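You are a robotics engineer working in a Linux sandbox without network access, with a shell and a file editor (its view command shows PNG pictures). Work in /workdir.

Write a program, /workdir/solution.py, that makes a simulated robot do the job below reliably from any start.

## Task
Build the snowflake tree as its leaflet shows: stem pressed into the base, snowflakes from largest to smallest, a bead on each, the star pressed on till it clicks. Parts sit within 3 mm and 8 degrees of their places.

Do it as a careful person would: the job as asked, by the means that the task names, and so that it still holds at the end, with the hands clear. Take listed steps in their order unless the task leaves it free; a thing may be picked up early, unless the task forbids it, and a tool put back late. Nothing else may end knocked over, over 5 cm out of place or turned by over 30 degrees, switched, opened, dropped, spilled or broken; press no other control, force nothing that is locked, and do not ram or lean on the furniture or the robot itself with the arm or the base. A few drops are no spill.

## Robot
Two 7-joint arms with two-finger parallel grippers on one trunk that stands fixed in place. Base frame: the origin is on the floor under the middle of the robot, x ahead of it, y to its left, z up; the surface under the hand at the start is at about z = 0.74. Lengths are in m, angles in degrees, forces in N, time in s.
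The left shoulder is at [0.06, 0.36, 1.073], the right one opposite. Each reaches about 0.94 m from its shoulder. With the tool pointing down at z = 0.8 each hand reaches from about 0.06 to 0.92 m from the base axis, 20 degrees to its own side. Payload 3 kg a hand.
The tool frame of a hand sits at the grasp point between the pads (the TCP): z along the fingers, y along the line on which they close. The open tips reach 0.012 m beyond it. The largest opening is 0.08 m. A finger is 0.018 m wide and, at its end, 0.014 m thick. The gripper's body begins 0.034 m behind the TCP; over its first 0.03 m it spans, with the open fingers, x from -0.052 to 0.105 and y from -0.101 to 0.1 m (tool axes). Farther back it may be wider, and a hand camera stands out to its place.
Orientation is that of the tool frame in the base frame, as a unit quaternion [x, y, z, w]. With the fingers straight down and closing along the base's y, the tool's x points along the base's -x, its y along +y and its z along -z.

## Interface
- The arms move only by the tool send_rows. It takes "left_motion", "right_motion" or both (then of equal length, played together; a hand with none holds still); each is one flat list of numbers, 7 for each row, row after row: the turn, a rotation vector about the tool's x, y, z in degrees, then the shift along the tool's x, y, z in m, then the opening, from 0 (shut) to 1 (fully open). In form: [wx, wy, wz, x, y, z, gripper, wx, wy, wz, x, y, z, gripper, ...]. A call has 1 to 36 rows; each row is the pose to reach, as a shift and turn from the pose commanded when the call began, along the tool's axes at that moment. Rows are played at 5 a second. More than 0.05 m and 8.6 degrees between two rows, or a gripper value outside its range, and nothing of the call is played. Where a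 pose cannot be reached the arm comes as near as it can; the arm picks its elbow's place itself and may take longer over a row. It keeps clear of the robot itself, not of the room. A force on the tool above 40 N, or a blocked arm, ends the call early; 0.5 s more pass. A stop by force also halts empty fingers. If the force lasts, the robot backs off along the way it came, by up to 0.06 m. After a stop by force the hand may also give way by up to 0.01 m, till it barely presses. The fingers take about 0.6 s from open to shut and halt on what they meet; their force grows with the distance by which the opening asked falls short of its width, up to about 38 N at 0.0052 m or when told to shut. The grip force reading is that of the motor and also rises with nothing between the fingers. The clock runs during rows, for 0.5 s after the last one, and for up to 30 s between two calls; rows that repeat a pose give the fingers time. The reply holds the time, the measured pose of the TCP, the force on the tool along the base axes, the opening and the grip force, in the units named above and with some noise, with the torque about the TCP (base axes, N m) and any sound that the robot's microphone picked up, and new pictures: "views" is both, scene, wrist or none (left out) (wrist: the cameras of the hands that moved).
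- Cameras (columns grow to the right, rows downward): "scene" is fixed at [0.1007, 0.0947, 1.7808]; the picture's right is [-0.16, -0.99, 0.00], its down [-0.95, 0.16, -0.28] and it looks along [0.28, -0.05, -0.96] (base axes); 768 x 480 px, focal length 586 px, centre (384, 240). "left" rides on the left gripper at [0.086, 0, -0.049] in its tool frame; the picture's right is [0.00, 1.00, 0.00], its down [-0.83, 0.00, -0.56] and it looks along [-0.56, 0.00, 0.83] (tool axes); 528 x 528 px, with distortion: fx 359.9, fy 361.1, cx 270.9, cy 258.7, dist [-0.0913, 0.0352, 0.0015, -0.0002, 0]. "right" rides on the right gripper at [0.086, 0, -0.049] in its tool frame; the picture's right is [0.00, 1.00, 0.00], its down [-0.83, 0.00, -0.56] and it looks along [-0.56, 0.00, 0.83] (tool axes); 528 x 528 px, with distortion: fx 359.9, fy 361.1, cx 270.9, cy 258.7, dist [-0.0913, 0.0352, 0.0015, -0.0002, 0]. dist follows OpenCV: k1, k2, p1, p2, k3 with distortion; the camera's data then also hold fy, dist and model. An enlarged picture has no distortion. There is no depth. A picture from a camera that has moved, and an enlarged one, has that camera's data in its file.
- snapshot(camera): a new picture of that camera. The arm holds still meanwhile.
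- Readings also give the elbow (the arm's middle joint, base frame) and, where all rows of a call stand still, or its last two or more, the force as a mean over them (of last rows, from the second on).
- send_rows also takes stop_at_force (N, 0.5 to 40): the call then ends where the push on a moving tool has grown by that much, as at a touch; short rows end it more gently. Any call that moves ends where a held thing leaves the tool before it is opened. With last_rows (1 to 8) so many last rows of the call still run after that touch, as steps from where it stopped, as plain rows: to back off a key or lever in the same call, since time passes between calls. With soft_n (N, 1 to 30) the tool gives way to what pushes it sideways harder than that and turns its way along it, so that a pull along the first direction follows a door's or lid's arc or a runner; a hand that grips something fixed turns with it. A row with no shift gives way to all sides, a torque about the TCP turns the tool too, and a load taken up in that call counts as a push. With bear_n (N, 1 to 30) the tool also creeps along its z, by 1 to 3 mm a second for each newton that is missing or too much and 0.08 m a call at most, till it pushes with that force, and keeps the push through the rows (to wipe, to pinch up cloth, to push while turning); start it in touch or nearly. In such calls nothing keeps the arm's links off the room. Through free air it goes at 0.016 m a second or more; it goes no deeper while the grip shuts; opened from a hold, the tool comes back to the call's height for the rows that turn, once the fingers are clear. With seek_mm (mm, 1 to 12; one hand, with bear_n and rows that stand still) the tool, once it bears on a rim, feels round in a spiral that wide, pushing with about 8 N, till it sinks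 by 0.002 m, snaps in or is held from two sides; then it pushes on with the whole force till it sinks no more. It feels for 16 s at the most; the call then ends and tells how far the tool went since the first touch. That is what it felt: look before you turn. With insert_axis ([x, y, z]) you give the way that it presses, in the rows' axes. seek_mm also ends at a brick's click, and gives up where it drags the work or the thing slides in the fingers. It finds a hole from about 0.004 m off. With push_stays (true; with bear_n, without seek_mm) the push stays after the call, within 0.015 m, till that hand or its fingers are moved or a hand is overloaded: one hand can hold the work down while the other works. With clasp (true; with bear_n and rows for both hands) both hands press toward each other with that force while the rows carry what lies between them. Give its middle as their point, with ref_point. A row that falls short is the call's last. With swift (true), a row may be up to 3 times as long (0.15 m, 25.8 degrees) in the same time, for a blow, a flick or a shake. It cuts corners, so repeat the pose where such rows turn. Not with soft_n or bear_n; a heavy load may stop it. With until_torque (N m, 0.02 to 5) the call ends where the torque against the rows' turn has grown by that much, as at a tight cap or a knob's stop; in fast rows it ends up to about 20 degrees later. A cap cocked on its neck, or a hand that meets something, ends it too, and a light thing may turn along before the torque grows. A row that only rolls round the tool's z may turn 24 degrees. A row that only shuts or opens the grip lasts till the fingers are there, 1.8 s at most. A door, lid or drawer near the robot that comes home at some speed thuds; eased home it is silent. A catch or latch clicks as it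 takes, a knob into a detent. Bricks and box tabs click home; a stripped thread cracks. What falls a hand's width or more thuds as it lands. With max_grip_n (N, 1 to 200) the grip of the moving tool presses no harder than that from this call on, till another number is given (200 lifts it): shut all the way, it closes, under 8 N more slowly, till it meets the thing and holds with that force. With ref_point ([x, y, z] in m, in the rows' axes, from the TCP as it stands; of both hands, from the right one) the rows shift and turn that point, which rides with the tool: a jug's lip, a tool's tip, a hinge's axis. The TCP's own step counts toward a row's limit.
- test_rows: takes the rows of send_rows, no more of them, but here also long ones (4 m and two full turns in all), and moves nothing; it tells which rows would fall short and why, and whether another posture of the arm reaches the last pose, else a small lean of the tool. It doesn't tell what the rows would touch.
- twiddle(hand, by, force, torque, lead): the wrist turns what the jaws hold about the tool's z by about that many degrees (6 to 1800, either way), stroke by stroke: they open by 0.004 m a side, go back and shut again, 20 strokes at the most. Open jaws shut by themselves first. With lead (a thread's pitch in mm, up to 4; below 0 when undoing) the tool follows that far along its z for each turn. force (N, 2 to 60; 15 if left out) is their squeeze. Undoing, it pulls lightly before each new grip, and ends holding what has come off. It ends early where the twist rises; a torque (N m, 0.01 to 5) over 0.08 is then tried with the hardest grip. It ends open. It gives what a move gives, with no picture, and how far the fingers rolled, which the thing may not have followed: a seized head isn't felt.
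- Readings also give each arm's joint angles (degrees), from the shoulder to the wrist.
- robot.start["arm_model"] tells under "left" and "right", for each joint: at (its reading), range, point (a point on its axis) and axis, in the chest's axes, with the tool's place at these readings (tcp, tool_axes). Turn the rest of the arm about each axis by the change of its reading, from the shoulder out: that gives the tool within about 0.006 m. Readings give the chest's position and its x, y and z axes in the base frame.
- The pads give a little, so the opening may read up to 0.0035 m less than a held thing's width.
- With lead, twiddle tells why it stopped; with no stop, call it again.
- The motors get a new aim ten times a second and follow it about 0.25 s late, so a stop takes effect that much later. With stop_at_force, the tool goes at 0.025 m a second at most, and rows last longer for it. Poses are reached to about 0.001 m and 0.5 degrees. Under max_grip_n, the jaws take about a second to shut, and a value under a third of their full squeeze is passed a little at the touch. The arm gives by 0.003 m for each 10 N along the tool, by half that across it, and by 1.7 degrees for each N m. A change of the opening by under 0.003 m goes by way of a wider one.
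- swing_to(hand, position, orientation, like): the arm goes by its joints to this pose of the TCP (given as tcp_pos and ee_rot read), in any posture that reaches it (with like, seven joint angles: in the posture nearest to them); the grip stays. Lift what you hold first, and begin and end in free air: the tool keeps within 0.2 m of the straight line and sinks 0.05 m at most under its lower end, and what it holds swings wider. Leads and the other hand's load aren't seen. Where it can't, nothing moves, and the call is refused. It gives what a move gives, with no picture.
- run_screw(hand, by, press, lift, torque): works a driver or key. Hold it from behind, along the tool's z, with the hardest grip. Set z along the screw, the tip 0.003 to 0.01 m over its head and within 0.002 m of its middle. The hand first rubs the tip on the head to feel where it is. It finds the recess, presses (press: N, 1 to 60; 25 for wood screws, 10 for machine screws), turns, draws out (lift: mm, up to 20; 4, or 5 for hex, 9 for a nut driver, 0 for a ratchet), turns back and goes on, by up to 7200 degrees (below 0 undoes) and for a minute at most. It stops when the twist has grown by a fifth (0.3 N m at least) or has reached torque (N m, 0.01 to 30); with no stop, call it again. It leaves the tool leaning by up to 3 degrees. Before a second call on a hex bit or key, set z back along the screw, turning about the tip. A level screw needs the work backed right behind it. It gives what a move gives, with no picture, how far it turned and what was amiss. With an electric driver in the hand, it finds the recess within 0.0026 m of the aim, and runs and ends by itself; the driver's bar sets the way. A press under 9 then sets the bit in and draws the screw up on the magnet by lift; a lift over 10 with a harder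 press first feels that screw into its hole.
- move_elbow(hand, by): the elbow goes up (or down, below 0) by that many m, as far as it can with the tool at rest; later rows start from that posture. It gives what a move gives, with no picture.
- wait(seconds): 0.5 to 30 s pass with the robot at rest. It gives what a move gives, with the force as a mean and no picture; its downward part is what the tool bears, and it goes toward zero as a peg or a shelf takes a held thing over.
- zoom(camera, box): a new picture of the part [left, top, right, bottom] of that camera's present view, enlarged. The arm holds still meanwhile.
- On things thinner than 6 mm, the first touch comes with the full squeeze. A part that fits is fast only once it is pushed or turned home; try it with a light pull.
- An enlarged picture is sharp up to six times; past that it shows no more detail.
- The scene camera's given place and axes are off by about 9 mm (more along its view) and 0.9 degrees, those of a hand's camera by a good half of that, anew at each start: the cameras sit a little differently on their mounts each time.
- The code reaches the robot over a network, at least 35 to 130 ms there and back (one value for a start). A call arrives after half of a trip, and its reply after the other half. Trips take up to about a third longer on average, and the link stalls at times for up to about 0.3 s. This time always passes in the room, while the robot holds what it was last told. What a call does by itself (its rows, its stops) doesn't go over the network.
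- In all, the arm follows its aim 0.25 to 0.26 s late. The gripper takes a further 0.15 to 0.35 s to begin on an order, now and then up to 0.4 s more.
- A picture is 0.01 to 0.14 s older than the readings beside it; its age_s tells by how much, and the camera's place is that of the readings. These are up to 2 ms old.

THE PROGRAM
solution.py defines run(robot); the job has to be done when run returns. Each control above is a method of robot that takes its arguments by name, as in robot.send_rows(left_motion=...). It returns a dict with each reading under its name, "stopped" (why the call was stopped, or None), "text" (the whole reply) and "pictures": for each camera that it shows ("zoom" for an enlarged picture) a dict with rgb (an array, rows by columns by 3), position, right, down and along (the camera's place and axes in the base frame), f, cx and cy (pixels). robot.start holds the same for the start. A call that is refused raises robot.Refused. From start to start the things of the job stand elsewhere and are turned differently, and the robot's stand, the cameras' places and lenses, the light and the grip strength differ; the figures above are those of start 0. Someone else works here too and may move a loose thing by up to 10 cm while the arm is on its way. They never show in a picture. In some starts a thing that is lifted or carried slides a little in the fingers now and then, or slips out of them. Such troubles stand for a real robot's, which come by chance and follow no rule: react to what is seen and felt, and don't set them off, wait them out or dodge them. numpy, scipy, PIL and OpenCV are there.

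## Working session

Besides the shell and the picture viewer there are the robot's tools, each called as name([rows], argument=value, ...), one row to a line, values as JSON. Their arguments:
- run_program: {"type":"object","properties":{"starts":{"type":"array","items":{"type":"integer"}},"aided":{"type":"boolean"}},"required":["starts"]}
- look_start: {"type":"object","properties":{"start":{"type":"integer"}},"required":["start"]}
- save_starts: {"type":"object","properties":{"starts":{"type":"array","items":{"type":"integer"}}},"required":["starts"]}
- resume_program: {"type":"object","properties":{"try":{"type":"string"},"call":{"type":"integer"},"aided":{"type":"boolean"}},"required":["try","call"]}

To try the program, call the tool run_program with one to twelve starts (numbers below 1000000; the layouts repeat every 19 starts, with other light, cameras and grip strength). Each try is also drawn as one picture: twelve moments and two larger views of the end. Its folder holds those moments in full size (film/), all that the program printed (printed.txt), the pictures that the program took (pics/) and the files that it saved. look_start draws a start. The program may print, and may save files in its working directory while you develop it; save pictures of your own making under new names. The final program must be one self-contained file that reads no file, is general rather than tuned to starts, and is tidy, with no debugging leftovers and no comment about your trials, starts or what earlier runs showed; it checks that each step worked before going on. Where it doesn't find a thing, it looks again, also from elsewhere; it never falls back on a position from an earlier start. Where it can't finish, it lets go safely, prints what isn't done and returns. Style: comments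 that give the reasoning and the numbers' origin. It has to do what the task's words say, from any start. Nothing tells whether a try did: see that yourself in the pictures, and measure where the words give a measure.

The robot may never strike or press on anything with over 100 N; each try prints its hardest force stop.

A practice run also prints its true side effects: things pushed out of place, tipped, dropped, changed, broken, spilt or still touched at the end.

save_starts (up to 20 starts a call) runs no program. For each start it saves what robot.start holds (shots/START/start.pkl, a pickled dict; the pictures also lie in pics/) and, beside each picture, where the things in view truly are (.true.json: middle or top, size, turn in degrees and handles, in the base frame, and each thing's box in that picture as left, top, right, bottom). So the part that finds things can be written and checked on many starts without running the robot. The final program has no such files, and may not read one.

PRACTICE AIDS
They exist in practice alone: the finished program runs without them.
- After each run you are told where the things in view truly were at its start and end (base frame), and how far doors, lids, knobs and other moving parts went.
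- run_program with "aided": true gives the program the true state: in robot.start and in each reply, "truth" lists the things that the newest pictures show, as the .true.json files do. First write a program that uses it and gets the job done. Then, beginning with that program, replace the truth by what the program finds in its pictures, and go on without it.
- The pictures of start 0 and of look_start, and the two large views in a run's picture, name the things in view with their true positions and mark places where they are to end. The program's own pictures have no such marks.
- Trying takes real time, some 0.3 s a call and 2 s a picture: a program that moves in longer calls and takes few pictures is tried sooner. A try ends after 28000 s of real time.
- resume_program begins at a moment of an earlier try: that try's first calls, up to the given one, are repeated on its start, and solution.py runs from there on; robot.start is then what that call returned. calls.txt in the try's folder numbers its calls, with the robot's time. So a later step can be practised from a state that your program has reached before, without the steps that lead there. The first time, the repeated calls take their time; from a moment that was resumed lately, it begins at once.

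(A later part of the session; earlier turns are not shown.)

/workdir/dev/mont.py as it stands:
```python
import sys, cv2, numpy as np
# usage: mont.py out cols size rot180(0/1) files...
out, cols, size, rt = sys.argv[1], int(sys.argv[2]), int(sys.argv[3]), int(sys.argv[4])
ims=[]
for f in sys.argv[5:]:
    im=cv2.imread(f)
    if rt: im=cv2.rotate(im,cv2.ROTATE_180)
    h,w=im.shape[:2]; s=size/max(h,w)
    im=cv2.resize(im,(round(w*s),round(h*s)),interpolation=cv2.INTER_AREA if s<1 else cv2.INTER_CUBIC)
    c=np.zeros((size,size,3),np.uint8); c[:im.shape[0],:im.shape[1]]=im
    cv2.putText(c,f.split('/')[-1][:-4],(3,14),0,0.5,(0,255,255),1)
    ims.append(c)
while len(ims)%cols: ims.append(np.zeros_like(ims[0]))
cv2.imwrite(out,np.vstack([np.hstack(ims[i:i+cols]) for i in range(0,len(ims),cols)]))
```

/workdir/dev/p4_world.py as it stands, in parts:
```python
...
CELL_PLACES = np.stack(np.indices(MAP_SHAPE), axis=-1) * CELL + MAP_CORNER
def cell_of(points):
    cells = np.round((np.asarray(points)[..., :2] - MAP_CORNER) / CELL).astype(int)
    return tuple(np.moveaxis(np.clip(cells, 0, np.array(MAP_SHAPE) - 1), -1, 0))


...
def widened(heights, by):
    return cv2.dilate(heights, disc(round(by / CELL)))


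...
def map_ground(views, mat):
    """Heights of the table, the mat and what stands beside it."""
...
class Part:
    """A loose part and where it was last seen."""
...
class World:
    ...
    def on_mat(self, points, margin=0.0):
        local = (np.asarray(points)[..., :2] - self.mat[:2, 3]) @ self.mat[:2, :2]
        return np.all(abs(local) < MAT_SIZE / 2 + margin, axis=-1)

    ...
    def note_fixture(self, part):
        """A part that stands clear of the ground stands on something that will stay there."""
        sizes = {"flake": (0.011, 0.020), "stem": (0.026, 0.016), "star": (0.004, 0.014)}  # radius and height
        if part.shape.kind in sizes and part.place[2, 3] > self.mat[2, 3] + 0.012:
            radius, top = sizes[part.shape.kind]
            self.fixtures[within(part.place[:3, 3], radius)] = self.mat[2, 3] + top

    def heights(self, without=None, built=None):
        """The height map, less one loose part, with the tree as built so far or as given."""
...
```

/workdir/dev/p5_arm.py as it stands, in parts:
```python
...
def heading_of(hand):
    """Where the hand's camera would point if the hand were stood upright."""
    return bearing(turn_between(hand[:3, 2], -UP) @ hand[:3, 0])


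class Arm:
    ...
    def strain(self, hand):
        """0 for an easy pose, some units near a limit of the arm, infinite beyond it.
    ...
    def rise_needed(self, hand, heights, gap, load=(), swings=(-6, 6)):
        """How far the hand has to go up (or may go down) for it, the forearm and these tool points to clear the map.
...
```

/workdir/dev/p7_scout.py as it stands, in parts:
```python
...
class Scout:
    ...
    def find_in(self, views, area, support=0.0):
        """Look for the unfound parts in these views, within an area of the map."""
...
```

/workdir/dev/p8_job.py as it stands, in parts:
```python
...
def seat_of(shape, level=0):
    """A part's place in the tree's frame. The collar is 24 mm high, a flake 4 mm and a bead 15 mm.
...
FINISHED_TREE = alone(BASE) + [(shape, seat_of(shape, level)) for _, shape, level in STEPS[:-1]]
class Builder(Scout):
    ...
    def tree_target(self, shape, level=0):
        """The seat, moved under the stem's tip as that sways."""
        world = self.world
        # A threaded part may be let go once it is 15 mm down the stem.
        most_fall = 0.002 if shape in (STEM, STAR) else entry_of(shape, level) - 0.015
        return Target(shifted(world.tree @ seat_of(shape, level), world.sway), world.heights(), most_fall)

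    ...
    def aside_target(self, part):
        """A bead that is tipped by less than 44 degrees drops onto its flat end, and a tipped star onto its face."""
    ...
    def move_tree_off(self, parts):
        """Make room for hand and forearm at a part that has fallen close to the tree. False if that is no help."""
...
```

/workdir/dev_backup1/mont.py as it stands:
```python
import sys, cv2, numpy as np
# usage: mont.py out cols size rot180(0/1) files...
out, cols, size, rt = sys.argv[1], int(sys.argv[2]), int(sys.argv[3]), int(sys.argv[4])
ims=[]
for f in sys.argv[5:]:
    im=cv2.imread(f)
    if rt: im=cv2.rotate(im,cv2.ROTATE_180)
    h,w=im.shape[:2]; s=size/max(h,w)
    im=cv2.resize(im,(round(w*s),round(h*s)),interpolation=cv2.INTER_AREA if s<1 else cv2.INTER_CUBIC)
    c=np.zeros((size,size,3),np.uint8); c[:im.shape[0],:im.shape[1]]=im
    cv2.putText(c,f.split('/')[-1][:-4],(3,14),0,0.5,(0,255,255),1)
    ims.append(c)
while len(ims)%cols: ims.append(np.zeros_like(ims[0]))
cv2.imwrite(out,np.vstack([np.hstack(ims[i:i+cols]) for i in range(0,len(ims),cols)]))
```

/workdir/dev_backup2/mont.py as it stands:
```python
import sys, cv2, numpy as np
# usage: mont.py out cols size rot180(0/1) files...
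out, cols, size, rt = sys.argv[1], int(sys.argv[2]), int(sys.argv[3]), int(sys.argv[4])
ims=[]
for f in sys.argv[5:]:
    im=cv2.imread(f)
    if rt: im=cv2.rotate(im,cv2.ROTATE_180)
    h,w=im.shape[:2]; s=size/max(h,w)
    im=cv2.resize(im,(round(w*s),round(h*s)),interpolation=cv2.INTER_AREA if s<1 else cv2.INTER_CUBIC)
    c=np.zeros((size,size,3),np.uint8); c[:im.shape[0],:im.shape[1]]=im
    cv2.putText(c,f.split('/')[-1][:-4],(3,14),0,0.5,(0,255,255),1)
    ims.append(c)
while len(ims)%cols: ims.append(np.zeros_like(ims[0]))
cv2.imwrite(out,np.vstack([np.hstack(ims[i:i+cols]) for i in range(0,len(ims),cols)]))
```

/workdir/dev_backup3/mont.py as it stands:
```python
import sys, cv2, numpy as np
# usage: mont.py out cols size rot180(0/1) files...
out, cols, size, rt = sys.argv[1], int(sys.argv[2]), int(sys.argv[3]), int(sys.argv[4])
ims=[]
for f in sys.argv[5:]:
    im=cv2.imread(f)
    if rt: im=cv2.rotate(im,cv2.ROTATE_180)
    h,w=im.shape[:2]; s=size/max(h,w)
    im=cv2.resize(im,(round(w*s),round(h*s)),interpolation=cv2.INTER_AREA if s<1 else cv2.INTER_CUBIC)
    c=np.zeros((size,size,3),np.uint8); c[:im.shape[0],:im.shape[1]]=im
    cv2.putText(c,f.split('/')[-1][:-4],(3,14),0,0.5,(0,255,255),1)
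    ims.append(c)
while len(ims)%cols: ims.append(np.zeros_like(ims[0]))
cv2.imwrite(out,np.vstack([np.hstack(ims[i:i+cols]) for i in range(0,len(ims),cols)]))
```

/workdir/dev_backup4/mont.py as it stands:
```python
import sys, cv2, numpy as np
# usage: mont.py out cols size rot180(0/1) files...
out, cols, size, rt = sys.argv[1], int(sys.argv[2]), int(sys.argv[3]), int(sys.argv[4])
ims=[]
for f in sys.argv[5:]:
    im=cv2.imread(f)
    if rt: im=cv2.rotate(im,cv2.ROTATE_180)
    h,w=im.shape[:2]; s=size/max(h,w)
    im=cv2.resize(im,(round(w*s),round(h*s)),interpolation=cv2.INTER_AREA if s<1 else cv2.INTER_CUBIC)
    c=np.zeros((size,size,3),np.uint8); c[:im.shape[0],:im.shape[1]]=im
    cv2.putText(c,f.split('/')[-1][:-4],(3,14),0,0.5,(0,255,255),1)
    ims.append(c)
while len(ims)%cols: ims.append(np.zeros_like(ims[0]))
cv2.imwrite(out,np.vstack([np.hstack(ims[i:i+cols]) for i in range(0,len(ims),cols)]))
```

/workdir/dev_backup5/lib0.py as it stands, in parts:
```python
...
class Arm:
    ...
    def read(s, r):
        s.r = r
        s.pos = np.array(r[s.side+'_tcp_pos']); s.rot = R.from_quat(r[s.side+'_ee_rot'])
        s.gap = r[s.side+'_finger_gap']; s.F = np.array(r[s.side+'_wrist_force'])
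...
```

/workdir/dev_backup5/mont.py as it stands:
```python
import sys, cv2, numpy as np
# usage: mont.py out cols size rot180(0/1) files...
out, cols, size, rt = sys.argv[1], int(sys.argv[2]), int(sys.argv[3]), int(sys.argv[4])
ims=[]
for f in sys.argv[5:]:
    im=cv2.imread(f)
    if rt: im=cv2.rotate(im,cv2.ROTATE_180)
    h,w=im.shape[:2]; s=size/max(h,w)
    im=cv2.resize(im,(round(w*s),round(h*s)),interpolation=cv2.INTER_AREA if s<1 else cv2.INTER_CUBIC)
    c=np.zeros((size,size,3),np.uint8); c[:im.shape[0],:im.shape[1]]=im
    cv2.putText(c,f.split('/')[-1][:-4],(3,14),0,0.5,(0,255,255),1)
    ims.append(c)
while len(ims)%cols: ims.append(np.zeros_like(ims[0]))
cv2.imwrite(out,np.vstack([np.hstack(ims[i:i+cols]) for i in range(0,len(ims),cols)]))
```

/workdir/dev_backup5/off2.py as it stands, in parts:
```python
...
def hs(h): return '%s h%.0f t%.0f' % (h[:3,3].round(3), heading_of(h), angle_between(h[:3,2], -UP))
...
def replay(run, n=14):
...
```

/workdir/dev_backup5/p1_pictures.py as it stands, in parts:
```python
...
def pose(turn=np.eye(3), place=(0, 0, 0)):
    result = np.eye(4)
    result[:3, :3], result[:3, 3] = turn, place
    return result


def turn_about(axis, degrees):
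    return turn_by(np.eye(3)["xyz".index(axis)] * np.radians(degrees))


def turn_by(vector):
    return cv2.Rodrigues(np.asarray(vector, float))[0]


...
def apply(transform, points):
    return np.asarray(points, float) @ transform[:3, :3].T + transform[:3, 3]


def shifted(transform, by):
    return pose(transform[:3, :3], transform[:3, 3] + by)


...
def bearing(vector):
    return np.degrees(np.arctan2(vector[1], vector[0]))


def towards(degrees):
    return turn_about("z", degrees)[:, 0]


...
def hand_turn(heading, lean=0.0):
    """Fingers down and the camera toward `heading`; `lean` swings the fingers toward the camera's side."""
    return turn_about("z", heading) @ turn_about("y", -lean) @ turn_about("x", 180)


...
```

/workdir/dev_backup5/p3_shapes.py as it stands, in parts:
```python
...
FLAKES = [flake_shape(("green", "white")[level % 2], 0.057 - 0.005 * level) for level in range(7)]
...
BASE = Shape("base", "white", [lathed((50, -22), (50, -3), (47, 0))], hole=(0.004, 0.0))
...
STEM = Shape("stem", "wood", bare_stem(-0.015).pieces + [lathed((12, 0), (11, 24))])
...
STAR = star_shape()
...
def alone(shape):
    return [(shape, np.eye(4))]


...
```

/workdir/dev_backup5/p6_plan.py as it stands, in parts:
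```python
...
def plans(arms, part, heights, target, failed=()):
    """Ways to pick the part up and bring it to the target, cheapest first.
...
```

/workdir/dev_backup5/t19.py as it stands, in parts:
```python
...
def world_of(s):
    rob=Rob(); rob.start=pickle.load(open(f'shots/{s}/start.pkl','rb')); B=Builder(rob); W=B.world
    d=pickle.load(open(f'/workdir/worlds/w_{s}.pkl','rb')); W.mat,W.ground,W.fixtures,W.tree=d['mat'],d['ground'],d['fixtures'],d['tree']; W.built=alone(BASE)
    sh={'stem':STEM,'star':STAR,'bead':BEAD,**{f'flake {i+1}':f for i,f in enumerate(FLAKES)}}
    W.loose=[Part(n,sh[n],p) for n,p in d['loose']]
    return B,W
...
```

```bash
cd /workdir; cat dev/t33.py; cat > dev/t38.py <<'E'
exec(open('/workdir/dev/t19.py').read())
for s in map(int,sys.argv[1:]):
    B,W=world_of(s); W.loose=[]; W.built=list(FINISHED_TREE)+[(STAR,seat_of(STAR))]
    room=widened(W.heights(built=alone(BASE)),0.01); out=[]
    for level in range(7):
        shape=FLAKES[level]; row=[]
        for off in (-25,-10,10,25):
            seat=seat_of(shape,level)@pose(turn_about('z',off)); place=W.tree@seat
            corner=pose(place=[0.009,0,-0.012])
            forks=[pose(hand_turn(tip,-45),towards(tip)*(0.66*shape.radius+0.003))@corner for tip in range(0,360,60)]
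            n=0
            for arm,fork in itertools.product(B.arms,forks):
                arc=[place@pose(turn_about('z',t))@fork for t in np.linspace(0,-off,4)]
                n+=all(arm.strain(h)<5 and arm.rise_needed(h,room,0.03)<0 for h in arc)
            row.append(str(n))
        out.append(''.join(row))
    print(s,W.tree[:2,3].round(2),out,flush=True)
E
python dev/t38.py 0 1 2 3 4 5 6 7 8 9 10 12 13 14 15 16 18
```

```text
# fallen parts at random: is there a plan?
exec(open('/workdir/dev/t19.py').read())
import time
rng=np.random.default_rng(int(sys.argv[1])); kinds=sys.argv[3:]
for n in range(int(sys.argv[2])):
    s=int(rng.choice([0,1,2,3,4,5,6,7,8,9,10,12,13,14,15,16,18])); B,W=world_of(s)
    kind=kinds[n%len(kinds)]
    step={'stem':0,'star':15,'flake':1+2*rng.integers(7),'bead':2+2*rng.integers(7)}[kind]
    for name,shape,level in STEPS[:step]:
        p=[p for p in W.loose if p.shape is shape][0]; W.loose.remove(p); W.built.append((shape,seat_of(shape,level)))
    name,shape,level=STEPS[step]
    for p in [p for p in W.loose if p.shape is shape][:7 if kind=='bead' else 1]: W.loose.remove(p)
    H=W.heights(built=W.built[:1])
    while True:
        turn,lift=rests(shape)[-1][:2]; how='flat'
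        if kind=='star' and rng.random()<.35: a=rng.choice([72,144]); turn,lift=turn_about('y',a),.021; how='edge%d'%a
        if kind=='bead' and rng.random()<.4: turn,lift=turn_about('y',90),.0105; how='side'
        spot=W.tree[:3,3]+[*rng.normal(0,.11,2),0]
        place=pose(turn_about('z',rng.uniform(0,360))@turn,[*spot[:2],W.level_at(spot)+lift])
        T=np.zeros_like(H); stamp(T,shape,place); m=T>0
        if np.all(abs(H[m]-W.level_at(spot))<.002) and W.on_mat(spot,.05): break
    part=Part(name,shape,place); W.loose.append(part); t=time.time()
    r=plans(B.arms,part,W.heights(part),B.tree_target(shape,level)); res='direct c%.0f tilt %.0f'%(r[0].cost,angle_between(r[0].end[:3,2],-UP)) if r else None
    if not r:
        tg=B.aside_target(part); r=plans(B.arms,part,W.heights(part),tg)
        if r and shape is not STEM:
            p2=Part(name,shape,tg.seat); res='aside c%.0f then %s'%(r[0].cost,bool(plans(B.arms,p2,W.heights(part),B.tree_target(shape,level))))
        else:
            B.move_tree=lambda spot: True
            res='TREEMOVE' if B.move_tree_off([part]) else 'NONE !!!!!'
    print(s,name,how,((spot-W.tree[:3,3])[:2]*1e3).round(),'yaw %.0f'%bearing(place[:3,2]),res,'%.0fs'%(time.time()-t),flush=True)
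0 [0.49 0.02] ['1432', '4455', '5544', '4455', '5654', '4455', '5664']
1 [ 0.69 -0.13] ['0200', '2232', '3333', '3353', '3333', '3454', '4433']
2 [ 0.64 -0.03] ['0100', '1222', '3322', '2222', '3322', '3333', '3432']
3 [0.74 0.02] ['0100', '1111', '3333', '2232', '4444', '3455', '5555']
4 [0.64 0.02] ['0100', '2221', '2222', '2222', '2233', '3333', '2243']
5 [0.54 0.02] ['0221', '3433', '3443', '3433', '3443', '3433', '3443']
6 [ 0.69 -0.03] ['0100', '2232', '2222', '2332', '3332', '3353', '4442']
7 [ 0.69 -0.03] ['0100', '2232', '2222', '2332', '3332', '3352', '4442']
8 [ 0.59 -0.08] ['0220', '2222', '2343', '3322', '3343', '3322', '3444']
9 [ 0.69 -0.08] ['0100', '2232', '2332', '2233', '3333', '3453', '3433']
10 [0.59 0.02] ['0310', '2222', '2442', '2222', '2442', '2222', '3443']
12 [0.59 0.07] ['0200', '2222', '3432', '2233', '3433', '2233', '4433']
13 [ 0.59 -0.13] ['0211', '3322', '3332', '3332', '3332', '3343', '4434']
14 [ 0.54 -0.03] ['1222', '3332', '3443', '3343', '3443', '3343', '3443']
15 [0.49 0.02] ['1432', '4455', '5544', '4455', '5654', '4455', '5664']
16 [ 0.69 -0.08] ['0000', '2232', '2322', '2233', '3333', '3453', '3433']
18 [0.49 0.07] ['1333', '4444', '4454', '4454', '4554', '4454', '4554']
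```

```bash
cd /workdir; cat > dev/t39.py <<'E'
exec(open('/workdir/dev/t19.py').read())
for s in map(int,sys.argv[1:]):
    B,W=world_of(s); W.loose=[]; W.built=list(FINISHED_TREE)+[(STAR,seat_of(STAR))]
    room=widened(W.heights(built=alone(BASE)),0.01); shape=FLAKES[0]
    for off in (20,):
        seat=seat_of(shape,0)@pose(turn_about('z',off)); place=W.tree@seat
        corner=pose(place=[0.009,0,-0.012])
        for tip in range(0,360,60):
          fork=pose(hand_turn(tip,-45),towards(tip)*(0.66*shape.radius+0.003))@corner
          for arm in B.arms:
            arc=[place@pose(turn_about('z',t))@fork for t in np.linspace(0,-off,4)]
            st=max(arm.strain(h) for h in arc)
            if st<5:
                h=max(arc,key=lambda h:arm.rise_needed(h,room,.03))
                pts=apply(h,arm.body); d=room[cell_of(pts)]-pts[:,2]; i=np.argmax(d)
                print(s,arm.side,'head %.0f'%heading_of(h),'strain %.1f rise %.1f body %.1f'%(st,1e3*arm.rise_needed(h,room,.03),1e3*d[i]),(arm.body[i]*1e3).round(),'map %.3f'%room[cell_of(pts[i])])
E
python dev/t39.py 16 4 10
```

```text
16 left head 97 strain 0.0 rise 7.4 body 7.4 [ 97. -13. -44.] map 0.772
16 right head -70 strain 0.0 rise 7.4 body 7.4 [ 97. -13. -44.] map 0.772
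4 left head 97 strain 0.0 rise 7.4 body 7.4 [ 97. -13. -44.] map 0.771
4 right head -70 strain 0.0 rise 7.4 body 7.4 [ 97. -13. -44.] map 0.771
10 right head -70 strain 0.0 rise 7.4 body 7.4 [ 97. -13. -44.] map 0.772
10 left head 30 strain 1.2 rise -12.6 body -12.6 [ 97.  -3. -44.] map 0.752
```

```bash
cd /workdir; cat > dev/t40.py <<'E'
exec(open('/workdir/dev/t19.py').read())
B,W=world_of(4); W.loose=[]; W.built=list(FINISHED_TREE)
for yaw in range(14,360,90):
    place=pose(turn_about('z',yaw)@turn_about('x',90),[0.5375,-0.0658,0.758])
    part=Part('star',STAR,place); W.loose=[part]
    r=plans(B.arms,part,W.heights(part),B.tree_target(STAR)); tg=B.aside_target(part); r2=plans(B.arms,part,W.heights(part),tg)
    B.move_tree=lambda spot: print('   move by',(spot-W.tree[:3,3]).round(3)) or True
    print('top toward %.0f'%bearing(place[:3,2]),len(r),len(r2),tg.seat[:3,3],'%.0f'%bearing(tg.seat[:3,2]),r2 and (r2[0].arm.side,hs(r2[0].hand),hs(r2[0].end),round(r2[0].cost)), B.move_tree_off([part]) if not r2 else '')
E
python dev/t40.py; grep -A12 "found star \[ 0.5375" runs/024_start23/log.txt | cut -c1-250
```

```text
top toward -76 4 14 [ 0.522  -0.136   0.7572] -30 ('right', '[ 0.539 -0.072  0.769] h-76 t20', '[ 0.527 -0.139  0.768] h-30 t20', 14) 
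top toward 14 0 4 [ 0.524  -0.138   0.7572] -30 ('right', '[ 0.545 -0.064  0.766] h-166 t0', '[ 0.531 -0.142  0.765] h150 t0', 7) 
top toward 104 0 22 [ 0.486  -0.118   0.7572] -90 ('right', '[ 0.536 -0.06   0.769] h104 t40', '[ 0.486 -0.124  0.768] h-90 t40', 20) 
top toward -166 4 6 [ 0.49   -0.118   0.7572] -90 ('right', '[ 0.53  -0.068  0.766] h-166 t0', '[ 0.49  -0.126  0.765] h-90 t0', 8) 
[800 1400s]   found star [ 0.5375 -0.0658  0.7582] tilt 90 ERR [-0.3  1.   0.2] yaw -0.1 truetilt 92
[800 1400s] sweep ['star']
[800 1400s]   choose NONE cpu 1.1
[800 1400s] set_aside ['star']
[800 1400s]   choose NONE cpu 1.1
[802 1437s]   travel left [0.433 0.423 1.108] head 117 tilt 39 J [ -13  -34  -11  150   36   65 -102] model roll 61 bend 69
[802 1437s] end cpu 271
```

```bash
cd /workdir; grep "found\|MISHAP in [pb]" runs/024_start23/log.txt | tail -22 | cut -c1-130; python - <<'E'
import pickle,numpy as np
np.set_printoptions(precision=3,suppress=True)
d=pickle.load(open('runs/024_start23/d164.pkl','rb'))
print([t for t in d['truth'] if 'star' in t['name']])
E
python dev/mont.py /tmp/m.png 3 450 0 runs/024_start23/heights.png runs/024_start23/f164.jpg runs/024_start23/f164b.jpg
```

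```text
[65 88s]   found flake [ 0.5496 -0.2496  0.7652] tilt 0 ERR [-0.4  0.4 -0.8] yaw 0.1 truetilt 0
[65 88s]   found flake [0.6993 0.1662 0.7652] tilt 0 ERR [-0.7  1.2 -0.8] yaw 0.0 truetilt 0
[65 88s]   found flake [ 0.7046 -0.1242  0.7652] tilt 0 ERR [-0.4  0.8 -0.8] yaw -0.1 truetilt 0
[65 88s]   found flake [0.5892 0.1711 0.7652] tilt 0 ERR [-0.8  1.1 -0.8] yaw -0.0 truetilt 0
[82 149s] MISHAP in bring it slipped out of the fingers
[82 149s] MISHAP in press_home it slipped out of the fingers
[110 202s]   found stem [ 0.6144 -0.0613  0.7626] tilt 69 ERR [-0.5  1.  -1.2] yaw 0.0 truetilt 69
[165 330s] MISHAP in bring it slipped out of the fingers
[181 351s]   found flake [0.6847 0.3012 0.7652] tilt 0 ERR [-0.3  1.2 -0.8] yaw -0.2 truetilt 0
[332 620s] MISHAP in bring it slipped out of the fingers
[374 695s]   found bead [ 0.5166 -0.0803  0.7719] tilt 1 ERR [ 2.6 16.7 12.9] yaw -0.0 truetilt 0
[432 810s] MISHAP in bring it cannot be made out in the fingers
[454 845s]   found flake [ 0.6199 -0.222   0.7532] tilt 0 ERR [-0.1  0.  -0.8] yaw 0.4 truetilt 0
[541 995s] MISHAP in pick it is not where it was seen
[558 1019s]   found bead [ 0.5097 -0.2257  0.7587] tilt 0 ERR [-0.3  0.3 -0.3] yaw 0.0 truetilt 180
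[573 1049s] MISHAP in bring it slipped out of the fingers
[590 1071s]   found bead [ 0.5347 -0.0379  0.7587] tilt 0 ERR [-0.3  0.1 -0.3] yaw 0.0 truetilt 0
[679 1211s] MISHAP in bring it slipped out of the fingers
[695 1232s]   found flake [0.5944 0.1593 0.7639] tilt 29 ERR [-0.6  0.3 -1.1] yaw 0.5 truetilt 29
[776 1366s] MISHAP in bring it slipped out of the fingers
[776 1366s] MISHAP in press_home it slipped out of the fingers
[800 1400s]   found star [ 0.5375 -0.0658  0.7582] tilt 90 ERR [-0.3  1.   0.2] yaw -0.1 truetilt 92
[{'name': 'gold star topper', 'centre': [0.533, -0.068, 0.758], 'size': [0.049, 0.013, 0.062], 'yaw': 104.0, 'tilt': 92, 'foot_top_z': [0.75, 0.766]}]
```

View /tmp/m.png

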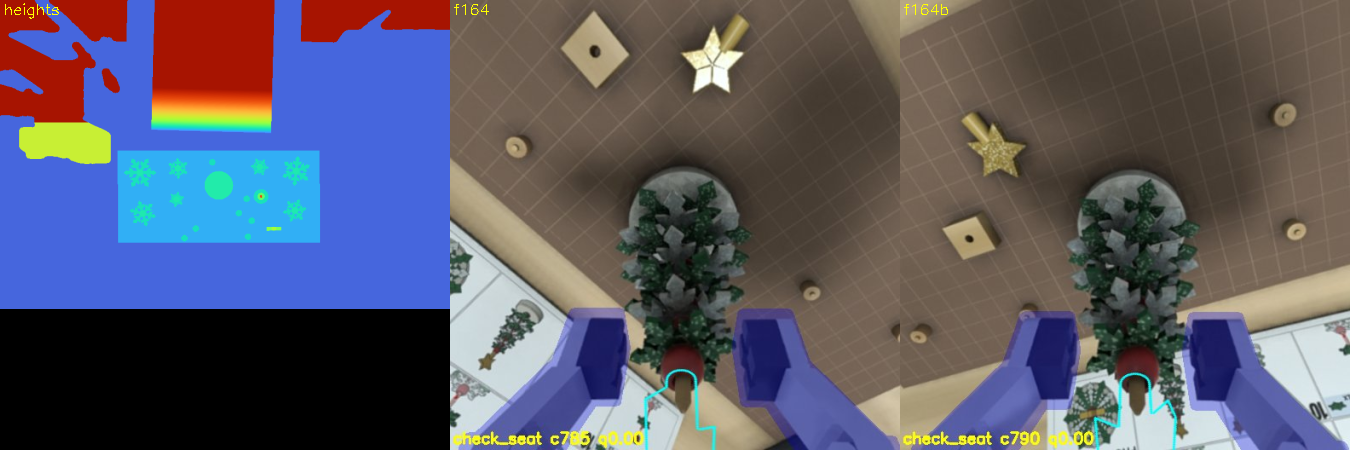

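```bash
cd /workdir; cat > dev/t40.py <<'E'
exec(open('/workdir/dev/t19.py').read())
B,W=world_of(4); W.loose=[]; W.built=list(FINISHED_TREE)
for face,tilt,dyaw in itertools.product((0,180),(90,92),(0,-3,3)):
    place=pose(turn_about('z',104+dyaw)@turn_about('x',tilt)@turn_about('z',face),[0.5375,-0.0658,0.7582])
    part=Part('star',STAR,place); W.loose=[part]
    r=plans(B.arms,part,W.heights(part),B.tree_target(STAR)); tg=B.aside_target(part); r2=plans(B.arms,part,W.heights(part),tg)
    B.move_tree=lambda spot: print('   move by',(spot-W.tree[:3,3]).round(3)) or True
    print(face,tilt,'top toward %.0f'%bearing(place[:3,2]),len(r),len(r2),tg.seat[:3,3],'%.0f'%bearing(tg.seat[:3,2]),r2 and (r2[0].arm.side,hs(r2[0].hand),hs(r2[0].end),round(r2[0].cost)), B.move_tree_off([part]) if not r2 else '')
E
python dev/t40.py
```

```text
0 90 top toward 14 0 4 [ 0.524  -0.138   0.7572] -30 ('right', '[ 0.545 -0.064  0.766] h-166 t0', '[ 0.531 -0.142  0.765] h150 t0', 7) 
0 90 top toward 11 0 4 [ 0.522  -0.136   0.7572] -30 ('right', '[ 0.545 -0.064  0.766] h-169 t0', '[ 0.529 -0.14   0.765] h150 t0', 7) 
0 90 top toward 17 0 4 [ 0.524  -0.138   0.7572] -30 ('right', '[ 0.545 -0.063  0.766] h-163 t0', '[ 0.531 -0.142  0.765] h150 t0', 7) 
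0 92 top toward 14 0 4 [ 0.524  -0.138   0.7572] -30 ('right', '[ 0.545 -0.064  0.767] h-166 t2', '[ 0.531 -0.142  0.766] h150 t0', 8) 
0 92 top toward 11 0 4 [ 0.522  -0.136   0.7572] -30 ('right', '[ 0.545 -0.064  0.767] h-169 t2', '[ 0.529 -0.14   0.766] h150 t0', 8) 
0 92 top toward 17 0 4 [ 0.524  -0.138   0.7572] -30 ('right', '[ 0.545 -0.063  0.767] h-163 t2', '[ 0.531 -0.142  0.766] h150 t0', 8) 
180 90 top toward 14 0 4 [ 0.524  -0.138   0.7572] -30 ('right', '[ 0.545 -0.064  0.766] h-166 t0', '[ 0.531 -0.142  0.765] h150 t0', 7) 
180 90 top toward 11 0 4 [ 0.522  -0.136   0.7572] -30 ('right', '[ 0.545 -0.064  0.766] h-169 t0', '[ 0.529 -0.14   0.765] h150 t0', 7) 
180 90 top toward 17 0 4 [ 0.524  -0.138   0.7572] -30 ('right', '[ 0.545 -0.063  0.766] h-163 t0', '[ 0.531 -0.142  0.765] h150 t0', 7) 
180 92 top toward 14 0 4 [ 0.524  -0.138   0.7572] -30 ('right', '[ 0.545 -0.064  0.767] h-166 t2', '[ 0.531 -0.142  0.766] h150 t0', 8) 
180 92 top toward 11 0 4 [ 0.522  -0.136   0.7572] -30 ('right', '[ 0.545 -0.064  0.767] h-169 t2', '[ 0.529 -0.14   0.766] h150 t0', 8) 
180 92 top toward 17 0 4 [ 0.524  -0.138   0.7572] -30 ('right', '[ 0.545 -0.063  0.767] h-163 t2', '[ 0.531 -0.142  0.766] h150 t0', 8) 
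```

```bash
cd /workdir; cat > dev/t41.py <<'E'
exec(open('/workdir/dev/t19.py').read())
B,views,T=replay('024_start23'); W=B.world
W.ground=map_ground(views,W.mat)
B.unfound=[("base",BASE),("stem",STEM),("star",STAR)]+[(f"flake {l+1}",f) for l,f in enumerate(FLAKES)]
B.find_in(views,W.on_mat(CELL_PLACES,.15))
for p in W.loose: W.note_fixture(p)
W.loose=[]; W.built=list(FINISHED_TREE); print(W.tree[:3,3], [a.shoulder for a in B.arms])
place=pose(turn_about('z',104)@turn_about('x',90),[0.5375,-0.0658,0.7582])
part=Part('star',STAR,place); W.loose=[part]
r=plans(B.arms,part,W.heights(part),B.tree_target(STAR)); tg=B.aside_target(part); r2=plans(B.arms,part,W.heights(part),tg)
print(len(r),len(r2),tg.seat[:3,3],'%.0f'%bearing(tg.seat[:3,2]))
B2,W2=world_of(4); print(W2.tree[:3,3],[a.shoulder for a in B2.arms])
E
python dev/t41.py; grep "found bead\|choose bead" runs/024_start23/log.txt | cut -c1-100; grep "miss_knocked" runs/024_start23/log.txt | awk '$6<0.5 || $7<0.5' | cut -c1-140
```

```text
mat [0.5991 0.0209 0.7512] 0.08 q 0.93 [0.6392 0.0209 0.7732] [array([0.0598, 0.36  , 1.0732]), array([ 0.06  , -0.36  ,  1.0732])]
0 4 [ 0.524  -0.138   0.7572] -30
[0.6396 0.0201 0.7732] [array([0.0598, 0.36  , 1.0732]), array([ 0.06  , -0.36  ,  1.0732])]
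[65 88s]   found bead [0.4512 0.1428 0.7587] tilt 0 ERR [-0.8  0.8 -0.3] yaw -0.0 truetilt 0
[65 88s]   found bead [ 0.4564 -0.0825  0.7587] tilt 0 ERR [-0.6  0.5 -0.3] yaw 0.0 truetilt 0
[65 88s]   found bead [0.4852 0.1029 0.7587] tilt 0 ERR [-0.8  0.9 -0.3] yaw 0.0 truetilt 0
[65 88s]   found bead [ 0.5134 -0.0964  0.7587] tilt 0 ERR [-0.6  0.6 -0.3] yaw 0.0 truetilt 0
[65 88s]   found bead [ 0.5914 -0.0781  0.7587] tilt 0 ERR [-0.6  0.9 -0.3] yaw -0.0 truetilt 0
[65 88s]   found bead [ 0.5404 -0.0502  0.7587] tilt 0 ERR [-0.6  0.8 -0.3] yaw 0.0 truetilt 0
[65 88s]   found bead [0.7213 0.0441 0.7587] tilt 0 ERR [-0.7  1.1 -0.3] yaw 0.0 truetilt 0
[206 409s]   choose bead right [ 0.593 -0.079  0.769] head 135 tilt 40 cost 13.7 fall 0.031 cpu 17.2
[262 506s]   choose bead left [0.722 0.045 0.768] head 30 tilt 17 cost 10.5 fall 0.075 cpu 4.1
[316 592s]   choose bead right [ 0.54  -0.05   0.766] head -107 tilt 0 cost 2.1 fall 0.058 cpu 1.7
[374 695s]   found bead [ 0.5166 -0.0803  0.7719] tilt 1 ERR [ 2.6 16.7 12.9] yaw -0.0 truetilt 0
[377 708s]   choose bead right [ 0.517 -0.08   0.775] head -105 tilt 0 cost 2.7 fall 0.063 cpu 4.2
[384 728s]   choose bead left [ 0.513 -0.096  0.766] head 88 tilt 0 cost 14.8 fall 0.058 cpu 6.2
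[391 738s]   choose bead left [ 0.513 -0.095  0.766] head 88 tilt 0 cost 15.5 fall 0.058 cpu 9.0
[485 895s]   choose bead left [0.485 0.103 0.766] head 157 tilt 0 cost 2.1 fall 0.039 cpu 1.8
[537 988s]   choose bead right [ 0.512 -0.103  0.77 ] head -142 tilt 0 cost 7.9 fall 0.007 cpu 11.3
[558 1019s]   found bead [ 0.5097 -0.2257  0.7587] tilt 0 ERR [-0.3  0.3 -0.3] yaw 0.0 truetilt 180
[559 1019s]   choose bead right [ 0.456 -0.083  0.766] head -105 tilt 0 cost 1.8 fall 0.020 cpu 1.2
[590 1071s]   found bead [ 0.5347 -0.0379  0.7587] tilt 0 ERR [-0.3  0.1 -0.3] yaw 0.0 truetilt 0
[591 1071s]   choose bead right [ 0.535 -0.038  0.766] head 180 tilt 0 cost 1.3 fall 0.020 cpu 1.4
[640 1152s]   choose bead left [0.451 0.143 0.766] head 124 tilt 0 cost 1.8 fall 0.001 cpu 1.5
[726 1281s]   choose bead right [ 0.51  -0.226  0.766] head 150 tilt 0 cost 2.3 fall 0.000 cpu 1.7
[181 351s]   fit019 miss_knocked flake q 0.00 d [0. 0. 0.] 0.0 deg tilt 0.0 ERR [-0.8  1.1 -0.8] yaw -0.0 truetilt 0
```

```bash
cd /workdir; cat > dev/t40.py <<'E'
exec(open('/workdir/dev/t19.py').read())
B,W=world_of(4); W.loose=[]; W.built=list(FINISHED_TREE); rng=np.random.default_rng(0); t0=W.tree.copy()
for n in range(14):
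    W.tree=shifted(t0,[*rng.normal(0,.001,2),0]); W.sway=np.array([*rng.normal(0,.001,2),0])
    place=pose(turn_by(rng.normal(0,.02,3))@turn_about('z',104)@turn_about('x',90)@turn_about('z',180*(n%2)),[0.5375,-0.0658,0.7582])
    part=Part('star',STAR,place); W.loose=[part]
    tg=B.aside_target(part); t=time.time(); r2=plans(B.arms,part,W.heights(part),tg)
    print(len(r2),tg.seat[:3,3],'%.0f'%bearing(tg.seat[:3,2]),r2 and (r2[0].arm.side,hs(r2[0].hand),hs(r2[0].end),round(r2[0].cost)),'%.1fs'%(time.time()-t))
E
python dev/t40.py
```

```text
4 [ 0.524  -0.138   0.7572] -30 ('right', '[ 0.545 -0.064  0.767] h-165 t1', '[ 0.531 -0.142  0.766] h150 t0', 7) 0.2s
4 [ 0.524  -0.138   0.7572] -30 ('right', '[ 0.545 -0.064  0.767] h-166 t3', '[ 0.531 -0.142  0.766] h150 t0', 7) 0.2s
4 [ 0.524  -0.138   0.7572] -30 ('right', '[ 0.545 -0.064  0.767] h-166 t1', '[ 0.531 -0.142  0.766] h150 t0', 8) 0.3s
4 [ 0.524  -0.138   0.7572] -30 ('right', '[ 0.545 -0.064  0.766] h-167 t1', '[ 0.531 -0.142  0.765] h150 t0', 7) 0.2s
4 [ 0.524  -0.138   0.7572] -30 ('right', '[ 0.545 -0.064  0.766] h-166 t1', '[ 0.531 -0.142  0.765] h150 t0', 7) 0.2s
4 [ 0.524  -0.138   0.7572] -30 ('right', '[ 0.545 -0.064  0.767] h-164 t2', '[ 0.531 -0.142  0.766] h150 t0', 9) 0.3s
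4 [ 0.524  -0.138   0.7572] -30 ('right', '[ 0.545 -0.064  0.768] h-164 t3', '[ 0.531 -0.142  0.767] h150 t0', 12) 0.5s
4 [ 0.524  -0.138   0.7572] -30 ('right', '[ 0.545 -0.064  0.767] h-166 t2', '[ 0.531 -0.142  0.766] h150 t0', 7) 0.2s
4 [ 0.524  -0.138   0.7572] -30 ('right', '[ 0.545 -0.064  0.767] h-164 t1', '[ 0.531 -0.142  0.766] h150 t0', 8) 0.2s
4 [ 0.524  -0.138   0.7572] -30 ('right', '[ 0.545 -0.064  0.768] h-169 t2', '[ 0.531 -0.142  0.767] h150 t0', 10) 0.4s
4 [ 0.524  -0.138   0.7572] -30 ('right', '[ 0.545 -0.064  0.768] h-167 t3', '[ 0.531 -0.142  0.767] h150 t0', 10) 0.4s
4 [ 0.524  -0.138   0.7572] -30 ('right', '[ 0.545 -0.064  0.767] h-167 t1', '[ 0.531 -0.142  0.766] h150 t0', 8) 0.2s
4 [ 0.524  -0.138   0.7572] -30 ('right', '[ 0.545 -0.064  0.767] h-166 t2', '[ 0.531 -0.142  0.766] h150 t0', 9) 0.3s
4 [ 0.524  -0.138   0.7572] -30 ('right', '[ 0.545 -0.064  0.767] h-167 t1', '[ 0.531 -0.142  0.766] h150 t0', 9) 0.3s
```

```bash
cd /workdir; wc -l dev/head.py dev/p*.py dev/debug.py dev/exp.py; cat dev/build.sh; cat dev/head.py
```

```text
    30 dev/head.py
   194 dev/p1_pictures.py
    87 dev/p2_calib.py
   243 dev/p3_shapes.py
   276 dev/p4_world.py
   305 dev/p5_arm.py
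   140 dev/p6_plan.py
   295 dev/p7_scout.py
   520 dev/p8_job.py
   100 dev/debug.py
    46 dev/exp.py
  2236 total
#!/bin/bash
cd /workdir
cat dev/head.py dev/p[1-9]_*.py > solution.py
[ "$1" = final ] || cat dev/debug.py >> solution.py
[ "$1" = exp ] && cat dev/exp.py >> solution.py
python -c "import ast;ast.parse(open('/workdir/solution.py').read())" && wc -l solution.py
"""Build the snowflake tree as its leaflet shows.

The hand cameras are calibrated on the mat's grid and every part is located by fitting its shape to the
pictures. Grips and paths are chosen against a height map of the table. Each part is looked at again just
before it is gripped, in the hand above the tree, and once it is seated; what fails a check is found
again and done over.

Lengths are in m, angles in degrees and forces in N unless a comment says otherwise.
"""
import collections
import contextlib
import functools
import itertools
import re

import cv2
import numpy as np
from scipy import ndimage
from scipy.spatial.transform import Rotation

# The workplace, as measured in calibrated pictures.
TABLE_GUESS = 0.74  # from the robot's description; the calibration finds the true height
MAT_SIZE = np.array([0.33, 0.72])
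MAT_THICKNESS = 0.012
MAT_COLOUR = np.array([0.215, 0.165])  # ln(R/G) and ln(G/B) under white light
GRID_PITCH = 0.0254
LEAFLET_WIDTH, LEAFLET_HEIGHT = 0.42, 0.265  # an A3 sheet that leans back by 30 degrees; nothing here is taller
CLUTTER_HEIGHT = 0.09  # other things beside the mat, of which the label printer is the tallest
```

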